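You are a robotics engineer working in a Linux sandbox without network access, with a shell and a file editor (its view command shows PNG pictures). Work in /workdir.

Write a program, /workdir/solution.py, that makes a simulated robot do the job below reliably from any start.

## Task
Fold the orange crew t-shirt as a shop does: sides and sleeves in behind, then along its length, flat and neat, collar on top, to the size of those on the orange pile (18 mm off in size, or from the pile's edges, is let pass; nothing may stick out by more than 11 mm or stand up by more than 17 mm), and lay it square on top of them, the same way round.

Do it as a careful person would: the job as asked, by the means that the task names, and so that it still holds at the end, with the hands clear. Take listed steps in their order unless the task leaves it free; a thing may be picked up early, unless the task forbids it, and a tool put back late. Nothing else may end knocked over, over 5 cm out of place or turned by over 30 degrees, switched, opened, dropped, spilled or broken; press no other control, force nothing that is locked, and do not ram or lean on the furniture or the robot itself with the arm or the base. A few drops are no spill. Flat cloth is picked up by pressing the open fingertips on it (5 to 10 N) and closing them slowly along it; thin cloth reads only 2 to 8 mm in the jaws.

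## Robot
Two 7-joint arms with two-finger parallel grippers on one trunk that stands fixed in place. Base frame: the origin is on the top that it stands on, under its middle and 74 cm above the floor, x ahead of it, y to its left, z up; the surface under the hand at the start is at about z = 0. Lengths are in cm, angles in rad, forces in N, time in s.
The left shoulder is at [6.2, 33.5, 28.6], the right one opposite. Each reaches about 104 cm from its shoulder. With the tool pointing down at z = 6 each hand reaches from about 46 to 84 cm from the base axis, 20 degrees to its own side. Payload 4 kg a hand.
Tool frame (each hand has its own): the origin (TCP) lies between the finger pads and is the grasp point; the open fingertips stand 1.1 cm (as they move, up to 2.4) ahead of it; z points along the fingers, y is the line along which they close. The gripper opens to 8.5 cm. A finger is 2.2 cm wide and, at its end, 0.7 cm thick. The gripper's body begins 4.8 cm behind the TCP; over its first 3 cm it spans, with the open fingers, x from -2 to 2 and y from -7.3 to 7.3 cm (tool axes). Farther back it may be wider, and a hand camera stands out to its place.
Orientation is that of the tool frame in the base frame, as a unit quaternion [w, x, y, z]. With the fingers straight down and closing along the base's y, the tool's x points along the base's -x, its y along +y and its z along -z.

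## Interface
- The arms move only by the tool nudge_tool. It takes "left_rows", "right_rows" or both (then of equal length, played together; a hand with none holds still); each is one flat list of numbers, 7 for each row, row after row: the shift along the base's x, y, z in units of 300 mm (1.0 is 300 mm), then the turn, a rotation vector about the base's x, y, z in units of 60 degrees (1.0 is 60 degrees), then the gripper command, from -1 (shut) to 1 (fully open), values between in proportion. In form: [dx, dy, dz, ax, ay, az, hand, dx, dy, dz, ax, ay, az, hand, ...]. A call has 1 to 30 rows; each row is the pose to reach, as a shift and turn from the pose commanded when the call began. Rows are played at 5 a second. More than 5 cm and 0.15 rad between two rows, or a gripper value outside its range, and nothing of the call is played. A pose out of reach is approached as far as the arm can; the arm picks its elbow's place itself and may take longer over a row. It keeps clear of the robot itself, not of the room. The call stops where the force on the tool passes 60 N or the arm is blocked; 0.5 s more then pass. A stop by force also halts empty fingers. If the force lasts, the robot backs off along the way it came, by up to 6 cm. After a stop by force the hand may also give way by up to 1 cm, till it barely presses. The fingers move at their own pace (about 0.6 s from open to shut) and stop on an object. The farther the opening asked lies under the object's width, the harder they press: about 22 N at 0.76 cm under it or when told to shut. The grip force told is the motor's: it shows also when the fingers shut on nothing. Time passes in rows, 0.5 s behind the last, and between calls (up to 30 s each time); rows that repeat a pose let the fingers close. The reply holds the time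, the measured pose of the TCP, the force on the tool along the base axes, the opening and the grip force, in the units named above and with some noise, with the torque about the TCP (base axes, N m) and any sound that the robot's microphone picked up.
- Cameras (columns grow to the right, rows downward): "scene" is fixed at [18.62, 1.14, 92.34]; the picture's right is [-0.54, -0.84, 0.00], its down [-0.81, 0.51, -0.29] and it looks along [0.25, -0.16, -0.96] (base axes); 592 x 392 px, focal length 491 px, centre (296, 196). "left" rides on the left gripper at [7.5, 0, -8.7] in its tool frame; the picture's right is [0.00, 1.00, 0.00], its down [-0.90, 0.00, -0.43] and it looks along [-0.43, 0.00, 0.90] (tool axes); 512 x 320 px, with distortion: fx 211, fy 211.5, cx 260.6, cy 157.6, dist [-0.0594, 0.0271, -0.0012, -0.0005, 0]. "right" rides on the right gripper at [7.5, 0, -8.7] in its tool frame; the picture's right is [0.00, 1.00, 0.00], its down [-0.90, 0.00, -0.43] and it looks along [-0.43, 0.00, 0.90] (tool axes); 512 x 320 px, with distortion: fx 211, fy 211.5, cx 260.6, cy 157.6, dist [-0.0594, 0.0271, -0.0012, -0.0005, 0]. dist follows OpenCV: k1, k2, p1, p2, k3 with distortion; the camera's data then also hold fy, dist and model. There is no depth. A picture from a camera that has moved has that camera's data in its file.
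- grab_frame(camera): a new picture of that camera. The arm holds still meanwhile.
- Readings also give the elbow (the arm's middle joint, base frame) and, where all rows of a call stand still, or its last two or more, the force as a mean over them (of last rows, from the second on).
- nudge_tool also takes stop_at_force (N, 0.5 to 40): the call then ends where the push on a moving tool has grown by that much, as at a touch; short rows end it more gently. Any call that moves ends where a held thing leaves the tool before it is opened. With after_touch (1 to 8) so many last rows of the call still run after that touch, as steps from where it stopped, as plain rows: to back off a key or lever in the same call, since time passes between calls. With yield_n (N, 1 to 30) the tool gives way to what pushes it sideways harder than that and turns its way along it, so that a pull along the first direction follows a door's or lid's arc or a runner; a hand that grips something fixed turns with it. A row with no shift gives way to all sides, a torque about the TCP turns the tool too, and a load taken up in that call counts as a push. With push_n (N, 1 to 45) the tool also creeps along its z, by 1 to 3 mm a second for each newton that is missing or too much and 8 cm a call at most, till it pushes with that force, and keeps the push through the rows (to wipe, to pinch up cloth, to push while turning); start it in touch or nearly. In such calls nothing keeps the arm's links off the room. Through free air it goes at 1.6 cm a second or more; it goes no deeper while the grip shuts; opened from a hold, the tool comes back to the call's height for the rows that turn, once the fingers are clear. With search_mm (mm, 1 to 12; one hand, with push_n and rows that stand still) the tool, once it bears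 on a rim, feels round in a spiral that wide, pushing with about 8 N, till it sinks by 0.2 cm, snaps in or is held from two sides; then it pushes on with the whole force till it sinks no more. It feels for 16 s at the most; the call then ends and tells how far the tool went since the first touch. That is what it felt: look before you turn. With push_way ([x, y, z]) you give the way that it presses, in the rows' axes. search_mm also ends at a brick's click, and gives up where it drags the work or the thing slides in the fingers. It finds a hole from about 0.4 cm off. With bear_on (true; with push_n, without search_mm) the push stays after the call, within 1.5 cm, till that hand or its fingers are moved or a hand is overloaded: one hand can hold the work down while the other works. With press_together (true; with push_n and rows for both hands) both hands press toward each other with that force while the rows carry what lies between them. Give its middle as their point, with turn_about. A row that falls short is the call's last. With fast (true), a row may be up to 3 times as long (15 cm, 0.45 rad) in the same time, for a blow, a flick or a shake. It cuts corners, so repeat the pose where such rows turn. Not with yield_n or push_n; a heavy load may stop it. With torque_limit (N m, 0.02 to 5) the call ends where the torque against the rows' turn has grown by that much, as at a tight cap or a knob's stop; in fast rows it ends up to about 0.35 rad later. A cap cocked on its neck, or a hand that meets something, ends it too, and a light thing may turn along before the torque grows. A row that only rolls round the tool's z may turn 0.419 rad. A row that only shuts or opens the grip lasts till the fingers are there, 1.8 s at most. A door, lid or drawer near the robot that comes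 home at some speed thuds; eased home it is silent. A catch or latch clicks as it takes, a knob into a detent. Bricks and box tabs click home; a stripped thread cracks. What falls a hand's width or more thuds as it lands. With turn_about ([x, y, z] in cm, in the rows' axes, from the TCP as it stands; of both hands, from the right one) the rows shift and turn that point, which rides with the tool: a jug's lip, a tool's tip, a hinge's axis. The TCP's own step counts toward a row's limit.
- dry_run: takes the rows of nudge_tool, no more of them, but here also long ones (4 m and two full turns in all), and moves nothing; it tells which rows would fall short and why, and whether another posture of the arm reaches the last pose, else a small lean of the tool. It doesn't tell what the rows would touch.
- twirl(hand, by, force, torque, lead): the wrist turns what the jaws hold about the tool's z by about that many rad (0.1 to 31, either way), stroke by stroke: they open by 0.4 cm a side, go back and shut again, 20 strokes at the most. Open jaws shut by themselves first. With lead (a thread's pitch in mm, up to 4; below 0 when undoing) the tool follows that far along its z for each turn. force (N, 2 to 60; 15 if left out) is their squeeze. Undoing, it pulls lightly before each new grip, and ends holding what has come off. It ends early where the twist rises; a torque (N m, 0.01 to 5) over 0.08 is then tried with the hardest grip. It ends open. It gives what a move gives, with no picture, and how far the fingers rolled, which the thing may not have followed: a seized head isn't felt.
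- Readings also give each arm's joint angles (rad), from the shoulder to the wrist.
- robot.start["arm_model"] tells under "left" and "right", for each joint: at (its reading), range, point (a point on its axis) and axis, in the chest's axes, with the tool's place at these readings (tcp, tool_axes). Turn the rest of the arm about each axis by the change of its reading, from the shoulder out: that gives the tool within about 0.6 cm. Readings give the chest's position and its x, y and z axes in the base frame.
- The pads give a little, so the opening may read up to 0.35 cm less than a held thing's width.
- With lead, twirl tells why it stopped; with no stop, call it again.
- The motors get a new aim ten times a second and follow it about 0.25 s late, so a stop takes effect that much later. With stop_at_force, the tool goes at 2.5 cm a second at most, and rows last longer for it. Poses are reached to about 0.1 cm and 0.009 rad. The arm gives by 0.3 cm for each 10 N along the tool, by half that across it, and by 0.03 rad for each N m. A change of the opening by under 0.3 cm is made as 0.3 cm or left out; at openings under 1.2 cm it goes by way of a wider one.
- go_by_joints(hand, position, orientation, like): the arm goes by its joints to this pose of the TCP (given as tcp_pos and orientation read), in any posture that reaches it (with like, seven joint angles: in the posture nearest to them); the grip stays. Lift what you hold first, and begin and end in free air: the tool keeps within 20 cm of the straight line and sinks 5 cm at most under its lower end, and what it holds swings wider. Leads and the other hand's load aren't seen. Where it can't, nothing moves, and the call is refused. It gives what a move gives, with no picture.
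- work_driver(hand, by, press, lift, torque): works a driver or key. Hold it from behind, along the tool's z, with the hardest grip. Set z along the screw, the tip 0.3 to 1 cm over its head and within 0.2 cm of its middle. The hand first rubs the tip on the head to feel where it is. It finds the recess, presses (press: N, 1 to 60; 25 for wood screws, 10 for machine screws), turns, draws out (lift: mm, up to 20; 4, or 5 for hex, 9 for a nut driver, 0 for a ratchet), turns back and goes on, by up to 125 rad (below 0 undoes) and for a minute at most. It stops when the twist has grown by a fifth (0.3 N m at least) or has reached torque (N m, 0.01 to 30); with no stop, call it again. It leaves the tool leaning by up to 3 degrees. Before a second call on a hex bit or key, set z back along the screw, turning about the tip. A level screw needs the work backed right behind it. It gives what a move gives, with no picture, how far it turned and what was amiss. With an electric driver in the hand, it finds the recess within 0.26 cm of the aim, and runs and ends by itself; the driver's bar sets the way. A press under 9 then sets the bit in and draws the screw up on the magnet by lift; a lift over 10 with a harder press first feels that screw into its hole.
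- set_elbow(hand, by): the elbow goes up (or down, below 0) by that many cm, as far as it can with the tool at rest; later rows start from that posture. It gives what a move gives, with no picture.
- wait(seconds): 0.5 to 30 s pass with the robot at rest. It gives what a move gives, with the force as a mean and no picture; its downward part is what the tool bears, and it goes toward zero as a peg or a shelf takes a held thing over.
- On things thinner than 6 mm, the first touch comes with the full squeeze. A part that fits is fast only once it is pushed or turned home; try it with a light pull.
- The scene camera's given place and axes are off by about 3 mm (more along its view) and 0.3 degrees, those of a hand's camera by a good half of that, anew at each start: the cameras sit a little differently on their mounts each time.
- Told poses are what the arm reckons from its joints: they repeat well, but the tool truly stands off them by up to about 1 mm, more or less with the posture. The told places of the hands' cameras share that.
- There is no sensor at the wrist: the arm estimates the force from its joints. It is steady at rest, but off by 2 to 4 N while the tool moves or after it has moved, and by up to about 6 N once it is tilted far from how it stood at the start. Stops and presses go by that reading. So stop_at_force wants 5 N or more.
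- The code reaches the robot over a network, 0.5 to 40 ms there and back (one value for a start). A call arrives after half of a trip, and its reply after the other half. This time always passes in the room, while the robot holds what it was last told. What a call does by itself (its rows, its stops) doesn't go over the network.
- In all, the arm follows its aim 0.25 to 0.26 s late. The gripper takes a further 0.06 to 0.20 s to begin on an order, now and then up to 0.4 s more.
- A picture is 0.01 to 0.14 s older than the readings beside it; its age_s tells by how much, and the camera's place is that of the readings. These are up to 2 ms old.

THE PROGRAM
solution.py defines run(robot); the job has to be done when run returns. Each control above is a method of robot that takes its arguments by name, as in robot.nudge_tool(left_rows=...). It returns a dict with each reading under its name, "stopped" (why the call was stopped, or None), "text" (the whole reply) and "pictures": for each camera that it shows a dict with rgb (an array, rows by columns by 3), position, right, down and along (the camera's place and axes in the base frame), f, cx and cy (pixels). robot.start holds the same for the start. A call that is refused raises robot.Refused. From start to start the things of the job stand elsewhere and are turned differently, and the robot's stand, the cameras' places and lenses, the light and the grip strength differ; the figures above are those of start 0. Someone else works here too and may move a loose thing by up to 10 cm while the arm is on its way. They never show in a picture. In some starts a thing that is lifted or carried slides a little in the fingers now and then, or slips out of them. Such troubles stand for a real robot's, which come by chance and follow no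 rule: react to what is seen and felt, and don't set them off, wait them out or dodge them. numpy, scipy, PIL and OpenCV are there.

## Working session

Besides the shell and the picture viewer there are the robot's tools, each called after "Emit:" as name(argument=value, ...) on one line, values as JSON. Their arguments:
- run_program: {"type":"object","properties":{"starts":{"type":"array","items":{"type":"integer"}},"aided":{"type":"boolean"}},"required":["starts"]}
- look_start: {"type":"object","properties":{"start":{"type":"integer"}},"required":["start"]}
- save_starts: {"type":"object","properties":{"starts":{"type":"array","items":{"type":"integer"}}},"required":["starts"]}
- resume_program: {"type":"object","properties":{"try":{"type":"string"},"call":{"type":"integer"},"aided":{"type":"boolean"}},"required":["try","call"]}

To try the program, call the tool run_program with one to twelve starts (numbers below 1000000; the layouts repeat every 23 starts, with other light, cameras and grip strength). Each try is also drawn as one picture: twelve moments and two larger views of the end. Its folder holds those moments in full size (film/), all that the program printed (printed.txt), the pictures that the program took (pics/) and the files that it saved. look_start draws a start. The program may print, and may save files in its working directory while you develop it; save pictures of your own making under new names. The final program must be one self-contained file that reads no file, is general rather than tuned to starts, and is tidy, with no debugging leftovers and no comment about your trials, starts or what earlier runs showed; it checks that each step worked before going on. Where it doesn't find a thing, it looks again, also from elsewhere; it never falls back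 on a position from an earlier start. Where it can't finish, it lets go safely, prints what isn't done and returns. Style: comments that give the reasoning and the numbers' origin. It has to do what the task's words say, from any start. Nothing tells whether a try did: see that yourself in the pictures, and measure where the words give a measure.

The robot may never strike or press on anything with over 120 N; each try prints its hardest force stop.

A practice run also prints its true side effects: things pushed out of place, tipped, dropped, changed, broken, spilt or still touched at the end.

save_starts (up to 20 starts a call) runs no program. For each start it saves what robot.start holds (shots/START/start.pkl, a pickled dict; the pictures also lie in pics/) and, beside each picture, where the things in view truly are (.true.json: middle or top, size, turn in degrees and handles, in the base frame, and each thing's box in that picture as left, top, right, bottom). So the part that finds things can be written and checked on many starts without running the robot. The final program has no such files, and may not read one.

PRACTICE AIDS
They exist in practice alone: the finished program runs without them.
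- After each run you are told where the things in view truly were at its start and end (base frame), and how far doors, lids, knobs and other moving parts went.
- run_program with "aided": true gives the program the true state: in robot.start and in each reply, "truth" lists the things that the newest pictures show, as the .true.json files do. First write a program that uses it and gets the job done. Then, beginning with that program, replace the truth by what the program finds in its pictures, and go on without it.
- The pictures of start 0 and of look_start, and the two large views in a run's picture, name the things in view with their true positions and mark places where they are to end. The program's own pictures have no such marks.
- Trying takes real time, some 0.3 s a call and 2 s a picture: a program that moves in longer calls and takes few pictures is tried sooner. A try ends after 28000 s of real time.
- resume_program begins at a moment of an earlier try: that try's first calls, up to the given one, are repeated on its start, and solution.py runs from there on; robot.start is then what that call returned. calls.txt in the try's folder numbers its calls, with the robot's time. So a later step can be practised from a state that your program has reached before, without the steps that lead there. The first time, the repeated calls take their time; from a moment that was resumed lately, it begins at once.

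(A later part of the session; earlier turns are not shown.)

```bash
cd /workdir; cat src/c_see.py src/d_bench.py
```

```text
# -------------------------------------------------------------------- seeing

CELL = 0.25                         # cm for each cell of a top view

# The log of red over green does not change with shade. Over the bare top's, the
# cloth's is higher by 0.43 and the floor's by up to 0.18; the print's is lower.
# With that, the log of green over blue rises 0.6 times as much for cloth and floor
# alike; the white print's falls short of this by 0.18, a blurred edge's by 0.07.
CLOTH_RED, YELLOW_FOR_RED, PRINT_PALE = 0.43, 0.6, 0.18

# Where a hand's own open fingers show in its camera (pixels), with a margin.
OWN_FINGERS = np.array([(0, 262), (45, 243), (118, 228), (160, 182), (196, 182), (198, 228),
                        (180, 290), (342, 290), (324, 228), (326, 182), (362, 182), (404, 228),
                        (477, 243), (512, 256), (512, 320), (0, 320)])


class Picture:
    """A camera's picture, with the parts that show the robot masked out."""

    def __init__(self, data, camera, spheres):
        self.data, self.camera, self.rgb = data, camera, data["rgb"]
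        self.eye = np.array(data["position"], float)
        logs = np.log(cv2.GaussianBlur(self.rgb.astype(np.float32), (0, 0), 0.7) + 4)
        self.redness = logs[..., 0] - logs[..., 1]
        self.yellowness = logs[..., 1] - logs[..., 2]
        self.clear = np.ones(self.redness.shape, np.uint8)
        if camera in HANDS:
            cv2.fillPoly(self.clear, [OWN_FINGERS], 0)
        ball = unit([v for v in itertools.product((-1, 0, 1), repeat=3) if any(v)])
        for hand, centres in spheres.items():
            count = len(ARM_RADII) if hand == camera else len(RADII)
            for i in range(count):
                pair = [i, max(i - 1, 0)] if i < len(ARM_RADII) else [i]
                self.clear[self.covered(np.concatenate([centres[k] + ball * (RADII[k] + 1.2) for k in pair]))] = 0

    def covered(self, points):
        """The pixels that the hull of some points covers."""
        u, v = self.project(points)
        pixels, mask = np.c_[u, v][u > -9000], np.zeros(self.clear.shape, np.uint8)
        if len(pixels) > 2:
            cv2.fillConvexPoly(mask, cv2.convexHull(np.round(pixels).astype(np.int32)), 1)
        return mask > 0

    def project(self, points):
        """Pixel columns and rows of points; far outside for those not in front."""
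        c = self.data
        d = np.asarray(points, float) - self.eye
        depth = d @ np.array(c["along"])
        x, y = (d @ np.array(c[axis]) / np.maximum(depth, 1e-3) for axis in ("right", "down"))
        r2 = x * x + y * y
        bad = (depth < 1.0) | (r2 > 4.0)
        k1, k2, p1, p2, k3 = c.get("dist", [0.0] * 5)
        r2 = np.minimum(r2, 4.0)
        k = 1 + r2 * (k1 + r2 * (k2 + r2 * k3))
        u = c["f"] * (x * k + 2 * p1 * x * y + p2 * (r2 + 2 * x * x)) + c["cx"]
        v = c.get("fy", c["f"]) * (y * k + p1 * (r2 + 2 * y * y) + 2 * p2 * x * y) + c["cy"]
        return np.where(bad, -1e4, u).astype(np.float32), np.where(bad, -1e4, v).astype(np.float32)

    def sample(self, points, *layers):
        """Whether a 2-D array of points is seen, and the layers' values there."""
        u, v = self.project(points)
        rows, columns = self.clear.shape
        seen = (u > 1) & (u < columns - 2) & (v > 1) & (v < rows - 2)
        seen &= cv2.remap(self.clear, u, v, cv2.INTER_NEAREST) > 0
        return (seen, *(cv2.remap(layer, u, v, cv2.INTER_LINEAR) for layer in layers))

    def coarseness(self, points):
        """How many cm of a level plane go on one pixel at these points."""
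        d = points - self.eye
        return np.abs(d @ np.array(self.data["along"])) ** 1.5 / np.sqrt(np.abs(d[..., 2])) / self.data["f"]


class Grid:
    """Cells on a level plane: rows go along x, columns along y."""

    def __init__(self, low, high, cell=CELL):
        self.low, self.cell = np.array(low, float), cell
        self.xy = np.stack(np.meshgrid(*(np.arange(a, b, cell) for a, b in zip(low, high)),
                                       indexing="ij"), -1)
        self.shape = self.xy.shape[:2]

    def points(self, z):
        return np.concatenate([self.xy, np.full((*self.shape, 1), z)], -1)

    def read(self, layer, xy, order=1):
        index = (np.asarray(xy) - self.low) / self.cell
        return ndimage.map_coordinates(layer, np.moveaxis(index.reshape(-1, 2), -1, 0), np.float32,
                                       order=order, mode="nearest").reshape(index.shape[:-1])

    def depth(self, mask):
        """Signed distance to a mask's rim in cm, positive inside."""
        inside, outside = (cv2.distanceTransform(m.astype(np.uint8), cv2.DIST_L2, 5) for m in (mask, ~mask))
        return np.clip(np.where(mask, inside - 0.5, 0.5 - outside) * self.cell, -200, 200)

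    def disc(self, radius):
        n = 2 * int(round(radius / self.cell)) + 1
        return cv2.getStructuringElement(cv2.MORPH_ELLIPSE, (n, n))

    def morph(self, mask, operation, radius):
        return cv2.morphologyEx(mask.astype(np.uint8), operation, self.disc(radius)) > 0

    def piece(self, mask, xy):
        """The connected part of a mask that lies nearest to a point."""
        labels = ndimage.label(mask)[0]
        return labels == labels.flat[np.where(mask, norm(self.xy - xy), np.inf).argmin()]

    def outline(self, mask):
        contours = cv2.findContours(mask.astype(np.uint8), cv2.RETR_EXTERNAL, cv2.CHAIN_APPROX_NONE)[0]
        return max(contours, key=len)[:, 0, ::-1] * self.cell + self.low


class TopView:
    """Pictures laid together on a level plane: which cells are known, which show
    cloth, and how much print. `ignore` gives the corners of a thing to leave out."""

    def __init__(self, pictures, bench, centre, half, z, ignore=None, cell=CELL):
        self.pictures, self.z = pictures, z
        self.grid = grid = Grid(centre - half, centre + half, cell)
        points = grid.points(z)
        layers = []
        for pic in pictures:
            seen, red, yellow, rgb = pic.sample(points, pic.redness, pic.yellowness, pic.rgb)
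            if ignore is not None:
                seen &= pic.sample(points, pic.covered(ignore).astype(np.float32))[1] < 0.5
            red, yellow = (layer - wood for layer, wood in zip((red, yellow), bench.wood_colour(pic)))
            red = np.where(rgb[..., 0] > 240, np.maximum(red, yellow / YELLOW_FOR_RED), red)    # red is overexposed
            pale = (YELLOW_FOR_RED * red - yellow) * (rgb[..., 1] > 0.7 * np.median(pic.rgb[..., 1]))
            # A slanting view is as bad as a coarse one: it shifts whatever stands up.
            slant = norm(points[..., :2] - pic.eye[:2]) / (pic.eye[2] - z)
            unsure = 0.0 if pic.camera in HANDS else 0.15       # the scene camera is the worse mounted
            layers.append((red, pale, np.where(seen, pic.coarseness(points) + 0.25 * slant + unsure, np.inf)))
        reds, pales, coarse = (np.array(layer) for layer in zip(*layers))
        best = coarse.min(0)
        self.known = np.isfinite(best)
        # Cloth is where all good views show it; that drops the sides of raised folds.
        self.red = np.where(self.known, np.where(coarse <= 1.25 * best, reds, np.inf).min(0), 0.0)
        self.on_top = bench.depth(grid.xy) > 0
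        orange = grid.morph(self.red > CLOTH_RED * np.where(self.on_top, 0.5, 0.7), cv2.MORPH_OPEN, 0.5)
        # The print makes pale holes and notches in the orange.
        red, pale = (np.take_along_axis(layer, coarse.argmin(0)[None], 0)[0] for layer in (reds, pales))
        pale = grid.morph(self.known & (pale > 0.65 * PRINT_PALE), cv2.MORPH_OPEN, 0.5) & (grid.depth(orange) > -5)
        printed = ndimage.binary_propagation(pale & grid.morph(orange, cv2.MORPH_CLOSE, 3.0), mask=pale)
        self.cloth = ndimage.binary_fill_holes(grid.morph(orange | printed, cv2.MORPH_CLOSE, 1.0)) & self.known
        inner = grid.morph(self.cloth, cv2.MORPH_ERODE, 1.0) & (grid.depth(printed) > -4)
        self.print = np.clip((0.7 - red / CLOTH_RED) / 0.5, 0, 1) * (inner | printed)


def view_ways(arm, target, height, long_way=None):
    """Ways (as in Rig.trial) for the hand's camera to have the target in the middle
    of the picture's clear upper part (15 degrees over its axis), from as nearly
    straight above as may be and with `long_way` across the picture."""
    out = arm.outward(target)
    ups = heading(bearing(out) + np.array([0, 30, -30, 60, -60]))
    if long_way is not None:
        ups = heading(bearing(long_way) + np.array([90, -90, 70, -70, 110, -110]))
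    ways = []
    for up, back, aside in itertools.product(ups, (0, 8, -8, 16, -16, 26, 38), (0, 10, -10, 20, -20)):
        eye = at(target - out * back + left_of(out) * aside, height)
        sight = unit(at(target) - eye)
        right = unit(np.cross(sight, at(up)))
        z = spin(right, CAMERA_PITCH - 15) @ sight
        r = np.column_stack([np.cross(right, z), right, z])
        skew = 0 if long_way is None else abs(up @ long_way)
        ways.append(((back ** 2 + aside ** 2) / 800 + 0.5 * skew, [(eye - r @ CAMERA_PLACE, r)], None))
    return ways


# ----------------------------------------------------------------- the bench

class Slab(Frame):
    """A folded shirt: its middle, the direction from its collar to its fold, its
    length and width, and the height of its top."""

    def __init__(self, centre, along, size, top):
        super().__init__(centre, along, left_of(along))
        self.centre, self.along, self.size, self.top = self.origin, self.first, np.array(size), top

    def distance(self, xy):
        """How far points lie outside the rectangle; negative inside."""
        d = np.abs(self.local(xy)) - self.size / 2
        return norm(np.maximum(d, 0)) + np.minimum(d.max(-1), 0)

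    def corners(self, margin=0.0):
        return self.world(np.array([(1, 1), (1, -1), (-1, -1), (-1, 1)]) * (self.size / 2 + margin))

    def box(self, margin):
        return np.array([at(xy, z) for xy in self.corners(margin) for z in (0.0, self.top)])


class Bench:
    """What is known of the top that the robot stands on: its front edge, the walls
    round it, what stands on it, and the pile."""

    def __init__(self, rig):
        self.rig, self.pile = rig, None
        self.grid = Grid((-50, -100), (120, 130), 1.0)
        self.bare = np.zeros(self.grid.shape, bool)
        self.seen = np.zeros(self.grid.shape, bool)
        self.steps = []
        self.columns = np.array([arm.shoulder[:2] for arm in rig.arms.values()])
        self.start_spheres = np.concatenate([rig.spheres(h)[0] for h in HANDS])
        self.colours = {}

    def depth(self, xy):
        """Distance in from the front edge."""
        return self.offset - xy @ self.normal

    def wood_colour(self, pic):
        """The bare top's redness and yellowness in a picture; where too little of it
        shows, those last seen by that camera."""
        seen, red, yellow = pic.sample(self.grid.points(0), pic.redness, pic.yellowness)
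        seen &= (self.depth(self.grid.xy) > 2) & (self.depth(self.grid.xy) < 65)
        if pic.camera in self.colours:
            known = self.colours[pic.camera]
            seen &= (np.abs(red - known[0]) < 0.15) & (yellow > known[1] - 0.15)
        if seen.sum() > 150:
            self.colours[pic.camera] = np.median(red[seen]), np.median(yellow[seen])
        return self.colours.get(pic.camera, (0.22, 0.34))      # the usual figures for this wood

    def find_edge(self, pictures):
        """The front edge is the longest straight line with the redder floor beyond it."""
        grid = Grid((-20, -90), (110, 110), 0.5)
        for pic in pictures:
            seen, red = pic.sample(grid.points(0), pic.redness)
            plain = ndimage.binary_erosion(seen & (np.abs(red - np.median(red[seen])) < 0.3), iterations=4)
            slope = np.stack([ndimage.gaussian_filter(red, 1.5, order=o) for o in ((1, 0), (0, 1))], -1) / grid.cell
            steep = plain & (norm(slope) > 0.02)
            self.steps.append(np.c_[grid.xy[steep], slope[steep]])
        steps = np.concatenate(self.steps)
        xy, slope, lines = steps[:, :2], steps[:, 2:], []
        for normal in heading(np.arange(-85, 85, 0.5)):
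            votes = np.clip(slope @ normal, -0.08, 0.08) * (np.abs(unit(slope) @ normal) > 0.9)
            bins = np.arange(0, 90, 0.25) + (self.columns @ normal).max()
            tally = ndimage.gaussian_filter1d(np.histogram(xy @ normal, bins, weights=votes)[0], 2)
            lines.append((tally.max(), bins[tally.argmax()] + 0.125, normal))
        _, self.offset, self.normal = max(lines, key=lambda line: line[0])
        self.along = left_of(self.normal)

    def learn(self, pictures):
        """Add pictures to the map of the top."""
        grid = self.grid
        on_top = self.depth(grid.xy) > 0
        for pic in pictures:
            seen, red, yellow = pic.sample(grid.points(0), pic.redness, pic.yellowness)
            red, yellow = (layer - wood for layer, wood in zip((red, yellow), self.wood_colour(pic)))
            # Walls and things are greyer or bluer than wood; cloth lies on wood.
            cloth = ndimage.binary_fill_holes(grid.morph(seen & (red > 0.1), cv2.MORPH_CLOSE, 2))
            bare = seen & on_top & (((np.abs(red) < 0.1) & (yellow > -0.09)) | cloth)
            self.bare |= grid.morph(bare, cv2.MORPH_OPEN, 2)
            self.seen |= seen & on_top
        # A wall is taken to stand just behind the farthest bare top seen that way, or
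        # behind the arms as they stood at first, and 13 cm or more from a shoulder.
        self.rig.walls = []
        taken = grid.morph(self.seen & ~grid.morph(self.bare, cv2.MORPH_CLOSE, 2), cv2.MORPH_OPEN, 2)
        for normal in (-self.normal, self.along, -self.along):
            offset = max(np.sort(grid.xy[self.bare] @ normal)[-40] - 1, (self.columns @ normal).max() + 13,
                         (self.start_spheres[:, :2] @ normal + np.tile(RADII, 2)).max() + 2)
            self.rig.walls.append((normal, offset))
            taken |= grid.xy @ normal > offset
        for foot in (*self.columns, (0.0, 0.0)):
            taken |= norm(grid.xy - foot) < 6.0
        self.clearance = grid.depth(~taken)

    def clear(self, xy):
        """Distance from whatever stands on the top, the pile apart."""
        return self.grid.read(self.clearance, xy)

    def room(self, xy):
        """Distance from anything that is not bare top."""
        room = np.minimum(self.depth(xy), self.clear(xy))
        return room if self.pile is None else np.minimum(room, self.pile.distance(xy))

    def fence(self, xy):
        """Distance from the line of the columns and the mast. Cloth that is taken across
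        that line catches on them."""
        column, half = self.columns.max(0), np.abs(xy)[..., 1:] * [0, 1] + xy[..., :1] * [1, 0]
        return norm(half - column * np.clip(half @ column / (column @ column), 0, 1)[..., None]) - 6.0

    def cramp(self, xy):
        """A price for cloth that lies on points (the last axis but one). Lying partly
        on the pile or hanging over the edge is less bad than meeting a column; with
        a quarter over the edge it may slide to the floor."""
        over, clear = np.clip(-self.depth(xy) / 3, 0, 1).mean(-1), np.minimum(self.clear(xy), self.fence(xy))
        return (short(clear, 1.0).max(-1) / 5 + 3 * (clear < 0).mean(-1)
                + 2 * over + (over / 0.15) ** 4 + 3 * np.clip(1 - self.pile.distance(xy) / 2, 0, 1).mean(-1))


# A shirt of the pile as it shows from above, in its own axes: its size, and the
# print's bar and emblem as (from, to, half width).
SLAB_SIZE = np.array([23.6, 21.0])
SLAB_PRINT = ((7.0, 9.3, 6.0, 1.0), (-1.2, 6.1, 3.7, 0.45))


def print_pattern(uv):
    """How much print a folded shirt shows at points of its own."""
    return sum(share * np.clip(np.minimum(np.minimum(uv[..., 0] - a, b - uv[..., 0]),
                                          half - np.abs(uv[..., 1])) + 0.5, 0, 1)
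               for a, b, half, share in SLAB_PRINT)


def find_slab(view, near=None, within=np.inf):
    """The place in a view that looks most like a folded shirt, and how much so
    (1 at best): cloth within the rectangle, none round it, the print in its place."""
    grid, step = view.grid, int(round(1.0 / view.grid.cell))
    cloth, printed = (cv2.blur(layer.astype(np.float32), (step, step))[::step, ::step]
                      for layer in (view.known * (2.0 * view.cloth - 1), view.print))
    xy = grid.xy[::step, ::step]
    kernel = Grid((-20, -20), (21, 21), 1.0).xy
    allowed = np.ones(cloth.shape, bool) if near is None else norm(xy - near) < within
    best = (-np.inf, None)
    for along in heading(np.arange(0, 360, 6)):
        slab = Slab((0, 0), along, SLAB_SIZE, view.z)
        d, pattern = slab.distance(kernel), print_pattern(slab.local(kernel))
        inside, ring = d < -0.5, (d > 0.5) & (d < 3)
        shape = 0.3 * inside / inside.sum() - 0.2 * ring / ring.sum()
        pattern = (pattern - pattern[inside].mean()) * inside
        score = sum(cv2.filter2D(layer, -1, weights.astype(np.float32), borderType=cv2.BORDER_CONSTANT)
                    for layer, weights in ((cloth, shape), (printed, 0.5 * pattern / (pattern ** 2).sum())))
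        k = np.unravel_index(np.where(allowed, score, -np.inf).argmax(), score.shape)
        if score[k] > best[0]:
            best = (score[k], Slab(xy[k], along, SLAB_SIZE, view.z))
    return best[1], best[0]


def fit_slab(view, slab):
    """Fit the rectangle to the cloth's outline: its sides give the direction, and
    the outer tenth of the outline on each side gives that side's place."""
    body = view.grid.morph(view.cloth | (slab.distance(view.grid.xy) < -2.5), cv2.MORPH_OPEN, 0.5)
    rim = view.grid.outline(view.grid.piece(body, slab.centre))
    rim = rim[(np.abs(slab.distance(rim)) < 3.5) & (view.grid.read(view.grid.depth(view.known), rim) > 1)]
    for _ in range(3):
        uv = slab.local(rim)
        slopes, bounds = [], np.zeros((2, 2))
        for axis, sign in itertools.product((0, 1), (-1, 1)):
            side = uv[(sign * uv[:, axis] > slab.size[axis] / 2 - 3.5)
                      & (np.abs(uv[:, 1 - axis]) < slab.size[1 - axis] / 2 - 3)]
            if len(side) < 6 / view.grid.cell:
                bounds[axis, (sign + 1) // 2] = np.nan
                continue
            bounds[axis, (sign + 1) // 2] = sign * (np.percentile(sign * side[:, axis], 90) + view.grid.cell / 2)
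            if (axis, sign) != (0, -1):             # the collar's end is not straight
                slopes.append(np.polyfit(side[:, 1 - axis], side[:, axis], 1)[0] * (1 if axis else -1))
        for axis in (0, 1):                         # a hidden side is taken from its opposite
            low, high = bounds[axis]
            if np.isnan(low) or np.isnan(high):
                middle = np.nan_to_num(np.fmax(low + slab.size[axis] / 2, high - slab.size[axis] / 2))
                bounds[axis] = middle + slab.size[axis] * np.array([-0.5, 0.5])
        along = turned(slab.along, np.degrees(np.mean(slopes)) if slopes else 0.0)
        slab = Slab(slab.world(bounds.mean(1)), along, bounds[:, 1] - bounds[:, 0], slab.top)
    return slab


def print_height(pictures, slab):
    """The height at which two pictures from different places agree on the print."""
    uv = Grid((-3, -8), (11, 8)).xy
    heights, agreement = np.arange(1.0, 12.0, 0.2), []
    for z in heights:
        points = np.concatenate([slab.world(uv), np.full((*uv.shape[:2], 1), z)], -1)
        (seen_a, a), (seen_b, b) = (pic.sample(points, pic.redness) for pic in pictures)
        both = seen_a & seen_b
        agreement.append(np.corrcoef(a[both], b[both])[0, 1] if both.mean() > 0.5 else -1)
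    return heights[np.argmax(agreement)], max(agreement)
```

```bash
cd /workdir; cat src/e_shirt.py
```

```text
# ----------------------------------------------------------------- the shirt

# The shirt as measured lying flat: u runs from the hem to the collar, v across.
HEM, ARMPIT, TIP, SEAM, NECK = np.array([(0, 17.7), (31, 17.25), (38.4, 26.5), (43.3, 14.5), (47.7, 5.6)])
HALF_OUTLINE = np.array([HEM, ARMPIT, (30.8, 21.1), TIP, SEAM, NECK, (46.8, 2.5)])
OUTLINE = np.concatenate([HALF_OUTLINE, HALF_OUTLINE[::-1] * [1, -1]])
MIRROR = np.array([1.0, -1.0])
DIAGONAL = norm(TIP - HEM * MIRROR)
LENGTH = NECK[0]
PRINT_MIDDLE = np.array([31.8, 0.0])        # the print's centre of area; it covers 60 cm2
HALF_WIDTH = 10.2               # with both sides folded in: just inside the pile's width
STRIP = np.array([(0, 1), (LENGTH, 1), (LENGTH, -1), (0, -1)]) * [1, HALF_WIDTH]


def along_rim(polygon, step=1.0):
    """Points at even steps round a polygon."""
    closed = np.concatenate([polygon, polygon[:1]])
    way = np.r_[0, np.cumsum(norm(np.diff(closed, axis=0)))]
    return np.column_stack([np.interp(np.arange(0, way[-1], step), way, c) for c in closed.T])


def inside(polygon, points):
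    """Signed distance of points to a polygon's rim, positive inside."""
    contour = polygon.astype(np.float32)
    return np.array([cv2.pointPolygonTest(contour, (float(x), float(y)), True)
                     for x, y in points.reshape(-1, 2)]).reshape(points.shape[:-1])


def spread_over(polygon, step=6.0):
    """Points evenly over a polygon, with its corners."""
    points = Grid(polygon.min(0) + 1, polygon.max(0), step).xy.reshape(-1, 2)
    return np.concatenate([points[inside(polygon, points) > 0], polygon])


def shirt_in(frames, first, second):
    """The shirt's own frame, where it trails behind two held points of its +v side."""
    t = unit(first - second)
    own = Frame((first + second) / 2, t, -left_of(t))
    return Frame(frames.world(own.local(np.zeros(2))), *(frames.way(np.array([own.first[k], own.second[k]])) for k in (0, 1)))


class Cloth:
    """The shirt in a view: its cells and its rim. For each point of the rim: whether it
    is a true edge on the bare top, and the way that points out of the cloth."""
    STEP = 0.5                  # between the rim's points

    def __init__(self, view, bench):
        self.view, grid = view, view.grid
        cloth = view.cloth & (bench.depth(grid.xy) > -4)
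        by_pile = bench.pile.distance(grid.xy)
        # Cloth on both sides of the pile may be one piece that lies across it.
        labels, count = ndimage.label(cloth | (~view.known & (by_pile < 5)))
        areas = np.bincount(labels[cloth], minlength=count + 1) * grid.cell ** 2
        self.area = areas.max()
        if self.area < 100:             # even a tight heap covers twice that
            raise Trouble("the shirt is not in sight")
        self.mask = cloth & (labels == areas.argmax())
        self.mask &= grid.morph(grid.morph(self.mask, cv2.MORPH_OPEN, 1.0), cv2.MORPH_DILATE, 4.0)
        self.cells = grid.xy[self.mask]
        self.centre = self.cells.mean(0)
        self.depth = grid.depth(self.mask)
        self.sure = view.known & (bench.depth(grid.xy) > 0.5)
        self.sure[[0, -1]] = self.sure[:, [0, -1]] = False
        self.rim = rim = along_rim(ndimage.gaussian_filter1d(grid.outline(self.mask), 1.5, 0, mode="wrap"), self.STEP)
        self.true_edge = grid.read(grid.depth(self.sure), rim) > 0.7
        self.unseen = (~self.true_edge & (bench.depth(rim) > 2) & (bench.pile.distance(rim) > 5)).sum() * self.STEP
        # Within 4 cm of an edge point: where the cloth's weight lies, and its share,
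        # which is a half on a straight edge and a quarter at a square corner.
        disc = grid.disc(4.0).astype(np.float32)
        self.share, *middle = (grid.read(cv2.filter2D((self.mask * layer).astype(np.float32), -1, disc / disc.sum()), rim)
                               for layer in (1.0, grid.xy[..., 0], grid.xy[..., 1]))
        self.out = unit(rim - np.column_stack(middle) / self.share[:, None])
        self.corners = np.flatnonzero((self.share == ndimage.minimum_filter1d(self.share, 11, mode="wrap"))
                                      & (self.share < 0.44) & self.true_edge)
        self.print_area = (view.print * self.mask).sum() * grid.cell ** 2
        self.print_middle = np.average(self.cells, 0, view.print[self.mask] + 1e-9)

    def flanks(self):
        """Stretches of the rim that look like the shirt's side, from the hem's corner by
        the armpit's notch to the sleeve's tip, the likeliest first. Each comes as its
        unlikeness, the shirt's frame, and the rim's points at the tip and the hem's corner."""
        rim, share, count, found = self.rim, self.share, len(self.rim), []
        hollow = dot(np.roll(rim, 6, 0) + np.roll(rim, -6, 0) - 2 * rim, self.out)
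        notches = np.flatnonzero((hollow == ndimage.maximum_filter1d(hollow, 15, mode="wrap")) & (hollow > 1.2))
        for armpit, way in itertools.product(notches, (1, -1)):
            options = []
            for hem, tip in itertools.permutations(self.corners, 2):
                side, sleeve = (way * steps % count * self.STEP for steps in (armpit - hem, tip - armpit))
                if not (18 < side < 38 and 7 < sleeve < 20):
                    continue
                first = unit(rim[armpit] - rim[hem])
                frame = Frame((0, 0), first, left_of(first) * np.sign(left_of(first) @ self.out[armpit]))
                frame.origin = rim[armpit] - frame.way(ARMPIT)
                shorter = frame.local(rim[hem])[0]      # pleats shorten the side; nothing lengthens it
                off = [shorter / (5 if shorter > 0 else 2), (side - ARMPIT[0] + shorter) / 2,
                       norm(frame.local(rim[tip]) - TIP) / 3, *short(0.27, share[[hem, tip]]) / 0.08]
                options.append((norm(np.array(off)), frame, (tip, hem)))
            found += sorted(options, key=lambda option: option[0])[:1]
        return sorted((option for option in found if option[0] < 3.5), key=lambda option: option[0])

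    def fit(self, frame, near):
        """Fit the flat shirt's outline to the cloth round its point `near`, from a frame
        on. Returns the new frame and the mean gap that is left within 10 cm."""
        grid, rim = self.view.grid, along_rim(OUTLINE)
        weights = np.exp(-(norm(rim - near) / 16) ** 2) + 0.03
        printed = np.clip((self.print_area - 40) / 15, 0, 1) * np.exp(-(norm(near - PRINT_MIDDLE) / 25) ** 2)
        sure = self.sure.astype(np.float32)

        def misfit(change):
            shirt = frame.moved(near, change[:2], change[2])
            xy = shirt.world(rim)
            off = (shirt.world(PRINT_MIDDLE) - self.print_middle) * printed
            return np.r_[weights * grid.read(self.depth, xy) * grid.read(sure, xy), np.tile(off, 6)]

        def slopes(change):     # over steps that are longer than a cell's grain
            return np.column_stack([(misfit(change + step) - misfit(change - step)) / 0.4 for step in 0.2 * np.eye(3)])

        change = optimize.least_squares(misfit, np.zeros(3), slopes, loss="cauchy", f_scale=0.6, x_scale=[1, 1, 2]).x
        shirt = frame.moved(near, change[:2], change[2])
        xy = shirt.world(rim[norm(rim - near) < 10])
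        return shirt, np.where(grid.read(sure, xy) > 0.5, np.abs(grid.read(self.depth, xy)), 1.5).mean()

    def sides(self, frame, places):
        """Where the cloth begins and ends along the frame's second axis, at places on its first."""
        u, v = frame.local(self.cells).T
        rows = [v[np.abs(u - place) < 0.5] for place in places]
        return np.array([(row.min(), row.max()) if len(row) else (0.0, 0.0) for row in rows])

    def strip(self):
        """The frame of a shirt with its sides folded in, its length and its sides."""
        _, size, degrees = cv2.minAreaRect(self.rim.astype(np.float32))
        first = heading(degrees + 90 * (size[1] > size[0]))
        first *= np.sign((self.print_middle - self.centre) @ first) or 1
        frame = Frame(self.centre, first, left_of(first))
        for _ in range(2):
            hem, neck = np.percentile(frame.local(self.cells)[:, 0], [0.3, 99.9])
            places = hem + np.arange(2.0, 39.0)
            slope, offset = np.polyfit(places - hem, self.sides(frame, places).mean(1), 1)
            first = unit(frame.way((1, slope)))
            frame = Frame(frame.world((hem, offset)), first, left_of(first))
        return frame, neck - hem, self.sides(frame, np.arange(2.0, 43.0))
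```

```bash
cd /workdir; cat src/f_hands.py
```

```text
# ------------------------------------------------------------ handling cloth

HOVER = 9.0                     # fingertips over the cloth before a pinch


class Hold:
    """A pinch at a point of the cloth's edge, `out` pointing off the cloth.

    Without `across`, one fingertip is set down `bite` inside the edge and stays
    there, while the other sweeps the edge up against it. With it, both are set
    down `bite` inside and close along that direction, raising a small ridge.
    `swings` are turns of the closing line that do as well, `splays` leans that keep
    two hands apart, `support` the height of what the cloth lies on."""

    def __init__(self, point, out, bite=3.0, opening=5.0, across=None, swings=(0,), splays=((0, 0),), support=0.0):
        self.point, self.out, self.across = np.array(point), unit(out), across
        self.bite, self.opening, self.swings, self.splays, self.support = bite, opening, swings, np.array(splays, float), support

    def closing(self, swing):
        return turned(self.out if self.across is None else self.across, swing)

    def spots(self, swing):
        """The middle between the fingertips when they touch down, and when shut."""
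        if self.across is not None:
            return (self.point - self.out * self.bite,) * 2
        shut = self.point - self.closing(swing) * (self.bite - 0.2)
        return shut + self.closing(swing) * (self.opening / 2 - 0.2), shut

    def fingers(self, swing):
        """Where the two fingertips touch down."""
        return self.spots(swing)[0] + np.outer((1, -1), self.closing(swing)) * (self.opening / 2 + 0.4)

    def placed(self, frame):
        """This hold, given in a frame, as it is on the top."""
        return Hold(frame.world(self.point), frame.way(self.out), self.bite, self.opening,
                    None if self.across is None else frame.way(self.across),
                    [swing * frame.handedness() for swing in self.swings], frame.way(self.splays), self.support)


def turn_price(degrees):
    """For turning the line between two hands that hold the shirt."""
    return (degrees / 100) ** 4


def drawn_out(hang, draw):
    """The stops (as in Lay) that draw out a shirt which hangs down by `hang`. Its far end
    stays where it touches if the hands sink no faster than they go on. What a short
    draw leaves is let down in a fold at the end."""
    top = hang + 4
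    low = max(top - draw, 4.5)
    return [(draw * (1 - f), top + (low - top) * f, 24 * f) for f in (0.0, 0.3, 0.65, 1.0)] + [(0.0, 3.3, 30)]


def doubled_under(hang, draw):
    """The stops that lay only the nearest `draw` cm flat; the rest goes under it."""
    return [(draw - 15, hang + 4, 0), (draw, draw, 0), (draw - 4, draw - 2, 0), (0.4 * draw, 0.5 * draw, 14), (0.0, 3.3, 28)]


class Lay:
    """A kind of lay, and its price at every place on the bench.

    In a lay the shirt is lifted by one hold, or two that are `span` apart when taut,
    until it hangs free; then it is drawn down onto the top so that it trails out flat
    behind the hands. It ends in a frame: the origin between the hands, the first axis
    toward the first hold, the second along the cloth.

    `paths` are (stops, price), the stops being (place on the second axis, height,
    degrees by which the fingers trail). judge(frames, stops) prices
    how the shirt would lie."""
    TURNS = np.arange(0, 360, 10)

    def __init__(self, rig, bench, span, paths, judge, stretch=5.0):
        self.span, self.most, self.paths = span, span + stretch, [stops for stops, _ in paths]
        self.offsets = np.array([span / 2, -span / 2] if span else [0.0])
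        xy = bench.grid.xy[::2, ::2].reshape(-1, 2)
        reach = np.sort([rig.reach(h, xy) for h in HANDS], 0)[len(self.offsets) - 1]
        xy = xy[(xy[:, 0] > 0) & (reach < 2) & (bench.room(xy) > 1)]
        place, turn, side = (v.ravel() for v in np.meshgrid(range(len(xy)), self.TURNS, (1, -1) if span else (1,)))
        frames = Frame(xy[place], heading(turn), left_of(heading(turn)) * side[:, None])
        frames = frames[(bench.room(self.hands_at(frames, 0.0)) > 1).all(1)]
        parts = []
        for k, (stops, extra) in enumerate(paths):
            price = extra + self.hazard(bench, frames, stops)
            some = np.argsort(price)[:12000]
            parts.append((some, np.full(len(some), k), price[some] + judge(frames[some], stops)))
        some, self.path, self.own = (np.concatenate(v) for v in zip(*parts))
        self.frames = frames[some]
        self.prices = {hands: self.own + np.concatenate([self.effort(rig, frames[part[0]], hands, stops)
                                                         for part, stops in zip(parts, self.paths)])
                       for hands in itertools.permutations(HANDS, len(self.offsets))}
        least = np.full((2, len(self.TURNS)), 9.0)
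        np.minimum.at(least, self.index(self.frames), np.min(list(self.prices.values()), 0))
        self.least = (least[:, None] + turn_price(wrap(self.TURNS[:, None] - self.TURNS))).min(2) - least.min()

    def index(self, frames):
        return (frames.handedness() < 0).astype(int), np.round(bearing(frames.first) / 10).astype(int) % len(self.TURNS)

    def onward(self, frames):
        """What this kind of lay costs more than at best, for holds that lie along the
        first axis of the frames and are to end in a frame of the same handedness."""
        return self.least[self.index(frames)]

    def blame(self, frame):
        """Raise the price round a frame in which the lay has failed."""
        near = (norm(self.frames.origin - frame.origin) < 10) & (dot(self.frames.second, frame.second) > 0.9)
        self.prices = {hands: price + 1.0 * near for hands, price in self.prices.items()}

    def hands_at(self, frames, place):
        return frames.world(np.c_[self.offsets, place + 0 * self.offsets])

    def hazard(self, bench, frames, stops):
        """A price for what the hanging cloth would brush, and for holding it out over the
        floor, where it would be lost if it slipped; a single hand must not do that."""
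        places = [place for place, _, _ in stops]
        swept = frames.world(list(itertools.product(np.linspace(-0.5, 0.5, 5 if self.span else 2) * max(self.span, 10),
                                                    np.linspace(min(places), max(places), 6))))
        return ((short(np.minimum(bench.fence(swept), bench.clear(swept)).min(1), 6.0) / 5) ** 2
                + 2 * (bench.pile.distance(swept) < 0).mean(1)
                + (short(bench.pile.distance(self.hands_at(frames, 0.0)).min(1), 7.0) / 5) ** 2
                + (short(bench.depth(self.hands_at(frames, places[0])).mean(1), 0.0 if self.span else 12.0) / 8) ** 2)

    def effort(self, rig, frames, hands, stops):
        """A rough price for the arms."""
        price = 0.0
        for (place, z, trail), weight in ((stops[0], 0.5), (stops[2], 0.5), (stops[-1], 1.0)):
            xy = self.hands_at(frames, place)
            for k, h in enumerate(hands):
                if z < 5 and self.span:
                    price = price + rig.reach(h, xy[:, k], -frames.second, 3.0, -trail)
                else:
                    price = price + weight * rig.reach(h, xy[:, k], None, z - 3, limit=min(36 + z, 72))
            if self.span:
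                price = price + weight * rig.tangle({h: xy[:, k] for k, h in enumerate(hands)})
        return price


class Hands:
    """Looking at cloth, pinching it, and laying it down."""

    def __init__(self, robot):
        self.rig = Rig(robot)
        self.bench = Bench(self.rig)

    # Looking

    def pictures_of(self, centre, long_way, height=58.0, apart=12.0):
        """Pictures of a place from both hands, side by side over it; from one, where
        there is no room for both."""
        rig = self.rig
        left = long_way * np.sign(long_way[1] + 1e-6) * apart
        plan = rig.rehearse({h: view_ways(rig.arms[h], centre + side * left, height, long_way)
                             for h, side in zip(HANDS, (1, -1))}, breadth=90)
        if plan is None:
            return [self.picture_of(centre, height, long_way)]
        rig.begin(plan)
        pictures = [rig.picture(h) for h in HANDS]
        self.bench.learn(pictures)
        return pictures

    def picture_of(self, centre, height, long_way=None, offset=None):
        """One hand's picture of a place, from straight above it or `offset` aside."""
        rig = self.rig

        def ways(i):
            found = view_ways(rig.arms[HANDS[i]], centre, height, long_way)
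            if offset is not None:
                found = [(norm((p + r @ CAMERA_PLACE)[:2] - centre - offset) / 15, [(p, r)], None)
                         for _, [(p, r)], _ in found]
            return {HANDS[i]: found}

        i, plan = rig.choose([0.2 * rig.reach(h, centre) for h in HANDS], ways)
        rig.begin(plan)
        picture = rig.picture(HANDS[i])
        self.bench.learn([picture])
        return picture

    # Pinching

    def pinch_ways(self, hand, hold):
        """The ways (as in Rig.trial) in which a hand can take a hold. The tool leans
        only about its closing line, so that both fingertips touch."""
        arm, ways = self.rig.arms[hand], []
        for swing, splay, flip in itertools.product(hold.swings, hold.splays, (1, -1)):
            closing, (spot, _) = hold.closing(swing), hold.spots(swing)
            if hold.support == 0 and self.bench.room(hold.fingers(swing)).min() < 0.7:
                continue
            side = left_of(closing)
            lean = arm.easy_lean(at(spot, hold.support + 2), side * (splay @ side), side, 36 - norm(splay) / 2)
            r = tool_down(closing * flip, lean)
            p = tips_at(at(spot, hold.support), r, hold.opening)
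            ways.append(((abs(swing) + norm(lean)) / 150, [(p + UP * HOVER, r), (p, r)], (swing, flip, tuple(splay))))
        return ways

    def carry_pose(self, hand, p, closing, wish=(0.0, 0.0), way=None, limit=60):
        """The tool at p, leaning as little off `wish` as the arm's reach allows."""
        arm = self.rig.arms[hand]
        lean = arm.easy_lean(p, np.array(wish)) if way is None else arm.easy_lean(
            p, arm.easy_lean(p, np.array(wish), way, limit), None, 24)
        return p, tool_down(closing, lean)

    def carry_ways(self, hand, hold, stops, way=None, pinches=None):
        """The ways to take a hold and carry it through stops: (place, turn, lean)."""
        return [(price, poses + [self.carry_pose(hand, p, turned(hold.closing(swing) * flip, turn),
                                                 turned(splay, turn) + lean, way) for p, turn, lean in stops],
                 (swing, flip, splay)) for price, poses, (swing, flip, splay) in pinches or self.pinch_ways(hand, hold)]

    def check_edge(self, hand, hold):
        """See from close above that the edge is still where it was, and aim at it anew."""
        picture = self.rig.picture(hand)
        steps = np.arange(-4.5, 4.6, 0.15)
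        xy = hold.point + steps[:, None, None] * hold.out + np.linspace(-0.6, 0.6, 5)[:, None] * left_of(hold.out)
        seen, red = picture.sample(np.concatenate([xy, np.full((*xy.shape[:2], 1), 0.6)], -1), picture.redness)
        seen = seen.all(1)
        if seen[np.abs(steps) < 1.5].all():
            cloth = np.median(red, 1) - self.bench.wood_colour(picture)[0] > CLOTH_RED / 2
            edges = steps[:-1][cloth[:-1] & ~cloth[1:] & seen[:-1] & seen[1:]] + 0.075
            if len(edges) == 0 or np.abs(edges).min() > 3.0:
                raise Trouble("the cloth is no longer where it was seen")
            hold.point = hold.point + hold.out * edges[np.abs(edges).argmin()]

    def pinch(self, plan, check=True):
        """Take a plan's holds."""
        rig, holds = self.rig, plan.holds
        rig.begin(plan)
        for h, hold in holds.items():
            if check:
                self.check_edge(h, hold)
        down = {h: tips_at(at(hold.spots(plan.notes[h][0])[0], hold.support), rig.aim[h][1], hold.opening)
                for h, hold in holds.items()}
        rig.move({h: (down[h] + UP * 4, None, holds[h].opening) for h in holds} | {"rows": 3},
                 {h: (down[h] + UP * 1.2,) for h in holds}, {h: (down[h] + UP * 0.15,) for h in holds} | {"rows": 2})
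        # The arm gives by 0.4 cm for 10 N: where it stands now is the cloth's level, and
        # 0.25 cm under that presses with 6 N. The tips grow longer as they close.
        rig.move({h: (tips_at(at(hold.spots(plan.notes[h][0])[1], hold.support + rig.pose(h)[0][2] - down[h][2] - 0.3),
                              rig.aim[h][1], 0.0), None, 0.0) for h, hold in holds.items()} | {"rows": 5})
        self.check_grip(holds)

    def check_grip(self, hands):
        if any(self.rig.opening(h) < 0.12 for h in hands):      # cloth reads 0.2 cm or more
            raise Trouble("the fingers hold no cloth")

    def stretch(self, most):
        """Draw the hands apart until the cloth between them is taut: beyond that
        its pull grows by 2 N for each cm."""
        rig, slack = self.rig, np.inf
        way = unit(rig.aim["left"][0] - rig.aim["right"][0])
        while norm(rig.aim["left"][0] - rig.aim["right"][0]) < most:
            rig.move({h: (rig.aim[h][0] + way * side * 0.6,) for h, side in zip(HANDS, (1, -1))})
            pull = (rig.force("right") - rig.force("left")) @ way / 2
            slack = min(slack, pull, 1.0)
            if pull > max(slack, -1.0) + 2.5:
                break
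        self.check_grip(HANDS)
        return norm(rig.aim["left"][0] - rig.aim["right"][0])

    def let_go(self, legs):
        """Open a little while drawing off along the first leg, which leaves the cloth
        lying flat; open fully on the way up."""
        rig = self.rig
        first, *rest = legs
        rig.withdraw({h: (rig.aim[h][0] + (p - rig.aim[h][0]) * 0.25, None, 4.0) for h, (p, r) in first.items()} | {"rows": 3},
                     first, *({h: (*pose, OPEN) for h, pose in leg.items()} for leg in rest))

    # Choosing places

    def home(self):
        """The roomiest place that both hands reach."""
        xy = self.bench.grid.xy[60:110, 60:140].reshape(-1, 2)
        price = short(self.bench.room(xy), 25) / 10 + sum(self.rig.reach(h, xy) for h in HANDS)
        return xy[(price + np.abs(xy[:, 1]) / 50).argmin()]

    def pinch_price(self, frames, *holds):
        """A rough price for taking holds (one or two) that are given in frames."""
        rig, prices, spots = self.rig, [], [frames.world(hold.spots(0)[1]) for hold in holds]
        for hands in itertools.permutations(HANDS, len(holds)):
            price = rig.tangle(dict(zip(hands, spots))) if len(holds) == 2 else 0.0
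            for h, hold, spot in zip(hands, holds, spots):
                price = price + np.min([rig.reach(h, spot, frames.way(left_of(hold.closing(swing)))) + abs(swing) / 150
                                        for swing in hold.swings], 0)
            prices.append(price)
        # Cloth seldom lies just as planned, so 3 cm of room are asked round the fingers.
        return np.min(prices, 0) + sum((short(self.bench.room(frames.world(hold.fingers(0))).min(-1), 3.0) / 2.5) ** 2
                                       for hold in holds)

    # Laying

    def plan_lay(self, holds, kind, extra=0.0):
        """The hands, the frame and the plan for a lay; `extra` is added to its frames' prices."""
        rig, frames, span, count = self.rig, kind.frames, kind.span, len(kind.own)
        start = np.array([hold.point for hold in holds])
        middle = start.mean(0)
        turn = wrap(bearing(frames.first) - bearing(start[0] - start[-1])) if span else np.zeros(count)
        # On the way to the first stop the cloth hangs under the hands and must pass the columns.
        there = frames.origin + frames.second * np.array([stops[0][0] for stops in kind.paths])[kind.path, None]
        extra = extra + turn_price(turn)
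        for f in (0.25, 0.5, 0.75):
            line = heading(bearing(start[0] - start[-1]) + f * turn)[:, None] * np.linspace(-0.5, 0.5, 5)[:, None] * span
            extra = extra + short(self.bench.fence((middle + (there - middle) * f)[:, None] + line).min(1), 6.0) / 6
        options, totals, traits = [], [], []
        for hands, price in kind.prices.items():
            pinches = {h: self.pinch_ways(h, hold) for h, hold in zip(hands, holds)}
            pinches = {h: list({way[2]: way for _, way, _, _ in rig.trial(h, ways)}.values()) for h, ways in pinches.items()}
            plan = rig.rehearse(pinches)
            if plan:
                options.append((hands, pinches))
                totals.append(price + extra + plan.cost / 2)
                traits.append(np.c_[frames.origin / 7, frames.first * 3, frames.second, np.full(count, len(options))])
        if not options:
            raise Trouble("the arms do not reach the holds")

        def build(index):
            (hands, pinches), i = options[index // count], index % count
            frame, built = frames[i], {}
            (b, z, _), *rest = kind.paths[kind.path[i]]
            # The fingers trail at the end, so that what they hold lies down forward.
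            rest += [(-4, rest[-1][1] + 1.5, rest[-1][2]), (-4, 14, rest[-1][2] / 2)]
            for h, hold, a in zip(hands, holds, kind.offsets):
                # Until it is stretched the cloth is given 4 cm of slack, or what it had.
                near = np.sign(a) * min(abs(a) - 2, norm(hold.point - middle) - hold.bite / 2)
                between = (middle + frame.world((0, b))) / 2 + turned(unit(hold.point - middle), turn[i] / 2) * abs(near)
                stops = [(at(hold.spots(0)[1], 10), 0, 0), (at(between, 0.7 * z), turn[i] / 2, 0), (at(frame.world((near, b)), z), turn[i], 0)]
                stops += [(at(frame.world((a, place)), height), turn[i], frame.second * trail) for place, height, trail in rest]
                if not span:        # a single hand turns along with its arm
                    out = rig.arms[h].outward
                    stops = [(p, wrap(bearing(out(p)) - bearing(out(hold.point))), 0) for p, _, _ in stops]
                built[h] = self.carry_ways(h, hold, stops, frame.second if span else None, pinches[h])
            return built

        index, plan = rig.choose(np.concatenate(totals), build, np.concatenate(traits))
        frame = frames[index % count]
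        self.note("lay", options[index // count][0], frame.origin, round(bearing(frame.first)), round(bearing(-frame.second)), kind.paths[kind.path[index % count]][0][0], round(plan.cost, 2), np.concatenate(totals)[index], kind.own[index % count], plan)
        plan.holds, plan.frame, plan.kind = dict(zip(options[index // count][0], holds)), frame, kind
        return plan

    def lay(self, plan):
        """Lift the shirt by a plan's holds and lay it."""
        rig, span = self.rig, plan.kind.span
        self.pinch(plan)
        try:
            rig.move(plan.leg(2), plan.leg(3), plan.leg(4))
            self.check_grip(plan.holds)
            wider = at(plan.frame.first) * (self.stretch(plan.kind.most) - 1.2 - span) / 2 if span else 0.0
            legs = [{h: (plan.poses[h][k][0] + wider * sign, plan.poses[h][k][1]) for h, sign in zip(plan.holds, (1, -1))}
                    for k in range(5, len(plan))]
            rig.move(*legs[:-2])
            self.check_grip(plan.holds)
            self.let_go(legs[-2:])
        except Trouble:
            plan.kind.blame(plan.frame)
            raise

    def plan_carry(self, holds, paths):
        """The plan for carrying holds through their stops."""
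        orders = list(itertools.permutations(HANDS, len(holds)))
        i, plan = self.rig.choose([0.0, 0.0], lambda i: {
            h: self.carry_ways(h, hold, stops) for h, hold, stops in zip(orders[i], holds, paths)})
        plan.holds = dict(zip(orders[i], holds))
        return plan

    # Sliding

    def plan_slide(self, now, spots, outline, goals, prices):
        """The plan for pressing the open fingertips on spots of a folded shirt and sliding
        it over the top into one of some frames. Spots and outline are in its frame."""
        rig, bench, pivot = self.rig, self.bench, np.mean(spots, 0)
        shift, turn = goals.world(pivot) - now.world(pivot), wrap(bearing(goals.first) - bearing(now.first))
        price = prices + norm(shift) / 150 + turn_price(1.3 * turn)
        allowed = np.minimum(np.minimum(bench.room(now.world(outline)).min(), bench.room(goals.world(outline)).min(1)), 1.0)
        for f in (0.25, 0.5, 0.75):
            price += short(bench.room(now.moved(pivot, shift * f, turn * f).world(outline)).min(1), allowed) / 2
        orders, totals = list(itertools.permutations(HANDS, len(spots))), []
        for hands in orders:
            totals.append(price.copy())
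            for frames in (now, goals):
                places = {h: frames.world(spot) for h, spot in zip(hands, spots)}
                totals[-1] += sum(rig.reach(h, xy, limit=30.0) for h, xy in places.items()) / 2
                totals[-1] += rig.tangle(places) / 2 if len(spots) == 2 else 0.0

        def build(index):
            built, i = {}, index % len(price)
            for h, spot in zip(orders[index // len(price)], spots):
                built[h] = []
                for way in [(0, 1), (0, -1), (1, 0), (-1, 0)]:
                    poses = []
                    for f in (0.0, 0.5, 1.0):
                        frame = now.moved(pivot, shift[i] * f, turn[i] * f)
                        p, closing = at(frame.world(spot)), frame.way(way)
                        r = tool_down(closing, rig.arms[h].easy_lean(p + UP * 2, way=left_of(closing), limit=36))
                        poses.append((tips_at(p, r, OPEN), r))
                    lifted = [(p + UP * HOVER, r) for p, r in poses]
                    built[h].append((0.2 * abs(way[0]), lifted[:1] + poses + lifted[-1:], None))
            return built

        traits = np.concatenate([np.c_[shift / 7, turn / 15, np.full(len(turn), k)] for k in range(2)])
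        index, plan = rig.choose(np.concatenate(totals), build, traits)
        plan.frame = goals[index % len(price)]
        self.note("slide", orders[index // len(price)], shift[index % len(price)], turn[index % len(price)], plan.cost, prices[index % len(price)], plan)
        return plan

    def slide(self, plan):
        rig = self.rig
        rig.begin(plan)
        heights = self.press(plan.leg(1), 3.0, 5.0)
        rig.withdraw(*({h: (p + UP * heights[h], r) for h, (p, r) in plan.leg(k).items()} | {"step": 1.3} for k in (2, 3)), plan.leg(4))

    def press(self, poses, clear, force):
        """Lower the fingertips from `clear` over poses until they press with a force.
        Returns how far over the poses they have stayed."""
        rig, heights, unloaded = self.rig, dict.fromkeys(poses, clear), None
        while True:
            rig.withdraw({h: (p + UP * heights[h], r) for h, (p, r) in poses.items()})
            unloaded = unloaded or {h: rig.force(h)[2] for h in poses}
            going = [h for h in poses if rig.force(h)[2] - unloaded[h] < force and heights[h] > -0.2]
            if not going:
                return heights
            for h in going:
                heights[h] -= 0.6 if heights[h] > 1.6 else 0.25

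    def make_safe(self):
        """After a step went wrong: put down on the top what is still held, open the
        hands and raise them."""
        rig = self.rig
        rig.aim = {h: rig.pose(h) for h in HANDS}
        for h in HANDS:
            if rig.grip[h] < OPEN and rig.opening(h) < 0.12:
                rig.play({h: (rig.aim[h][0] + UP * 2, None, OPEN), "rows": 3})
        holding = [h for h in HANDS if rig.opening(h) < 3.0]
        if holding:
            middle = np.mean([rig.aim[h][0] for h in holding], 0)
            if middle[2] > 12:
                shift = self.home() - middle[:2]
                for z in (middle[2], 9.0):
                    rig.play({h: self.carry_pose(h, at(rig.aim[h][0][:2] + shift, z), rig.aim[h][1][:2, 1]) for h in holding})
                    shift = np.zeros(2)
        for h in HANDS:
            p = rig.aim[h][0]
            if rig.opening(h) < OPEN - 0.5:
                rig.play({h: (p + UP * 0.5, None, OPEN), "rows": 4})
            if p[2] < 15:
                rig.play({h: self.carry_pose(h, at(p, 16), rig.aim[h][1][:2, 1])})

    def note(self, *words):
        pass
```

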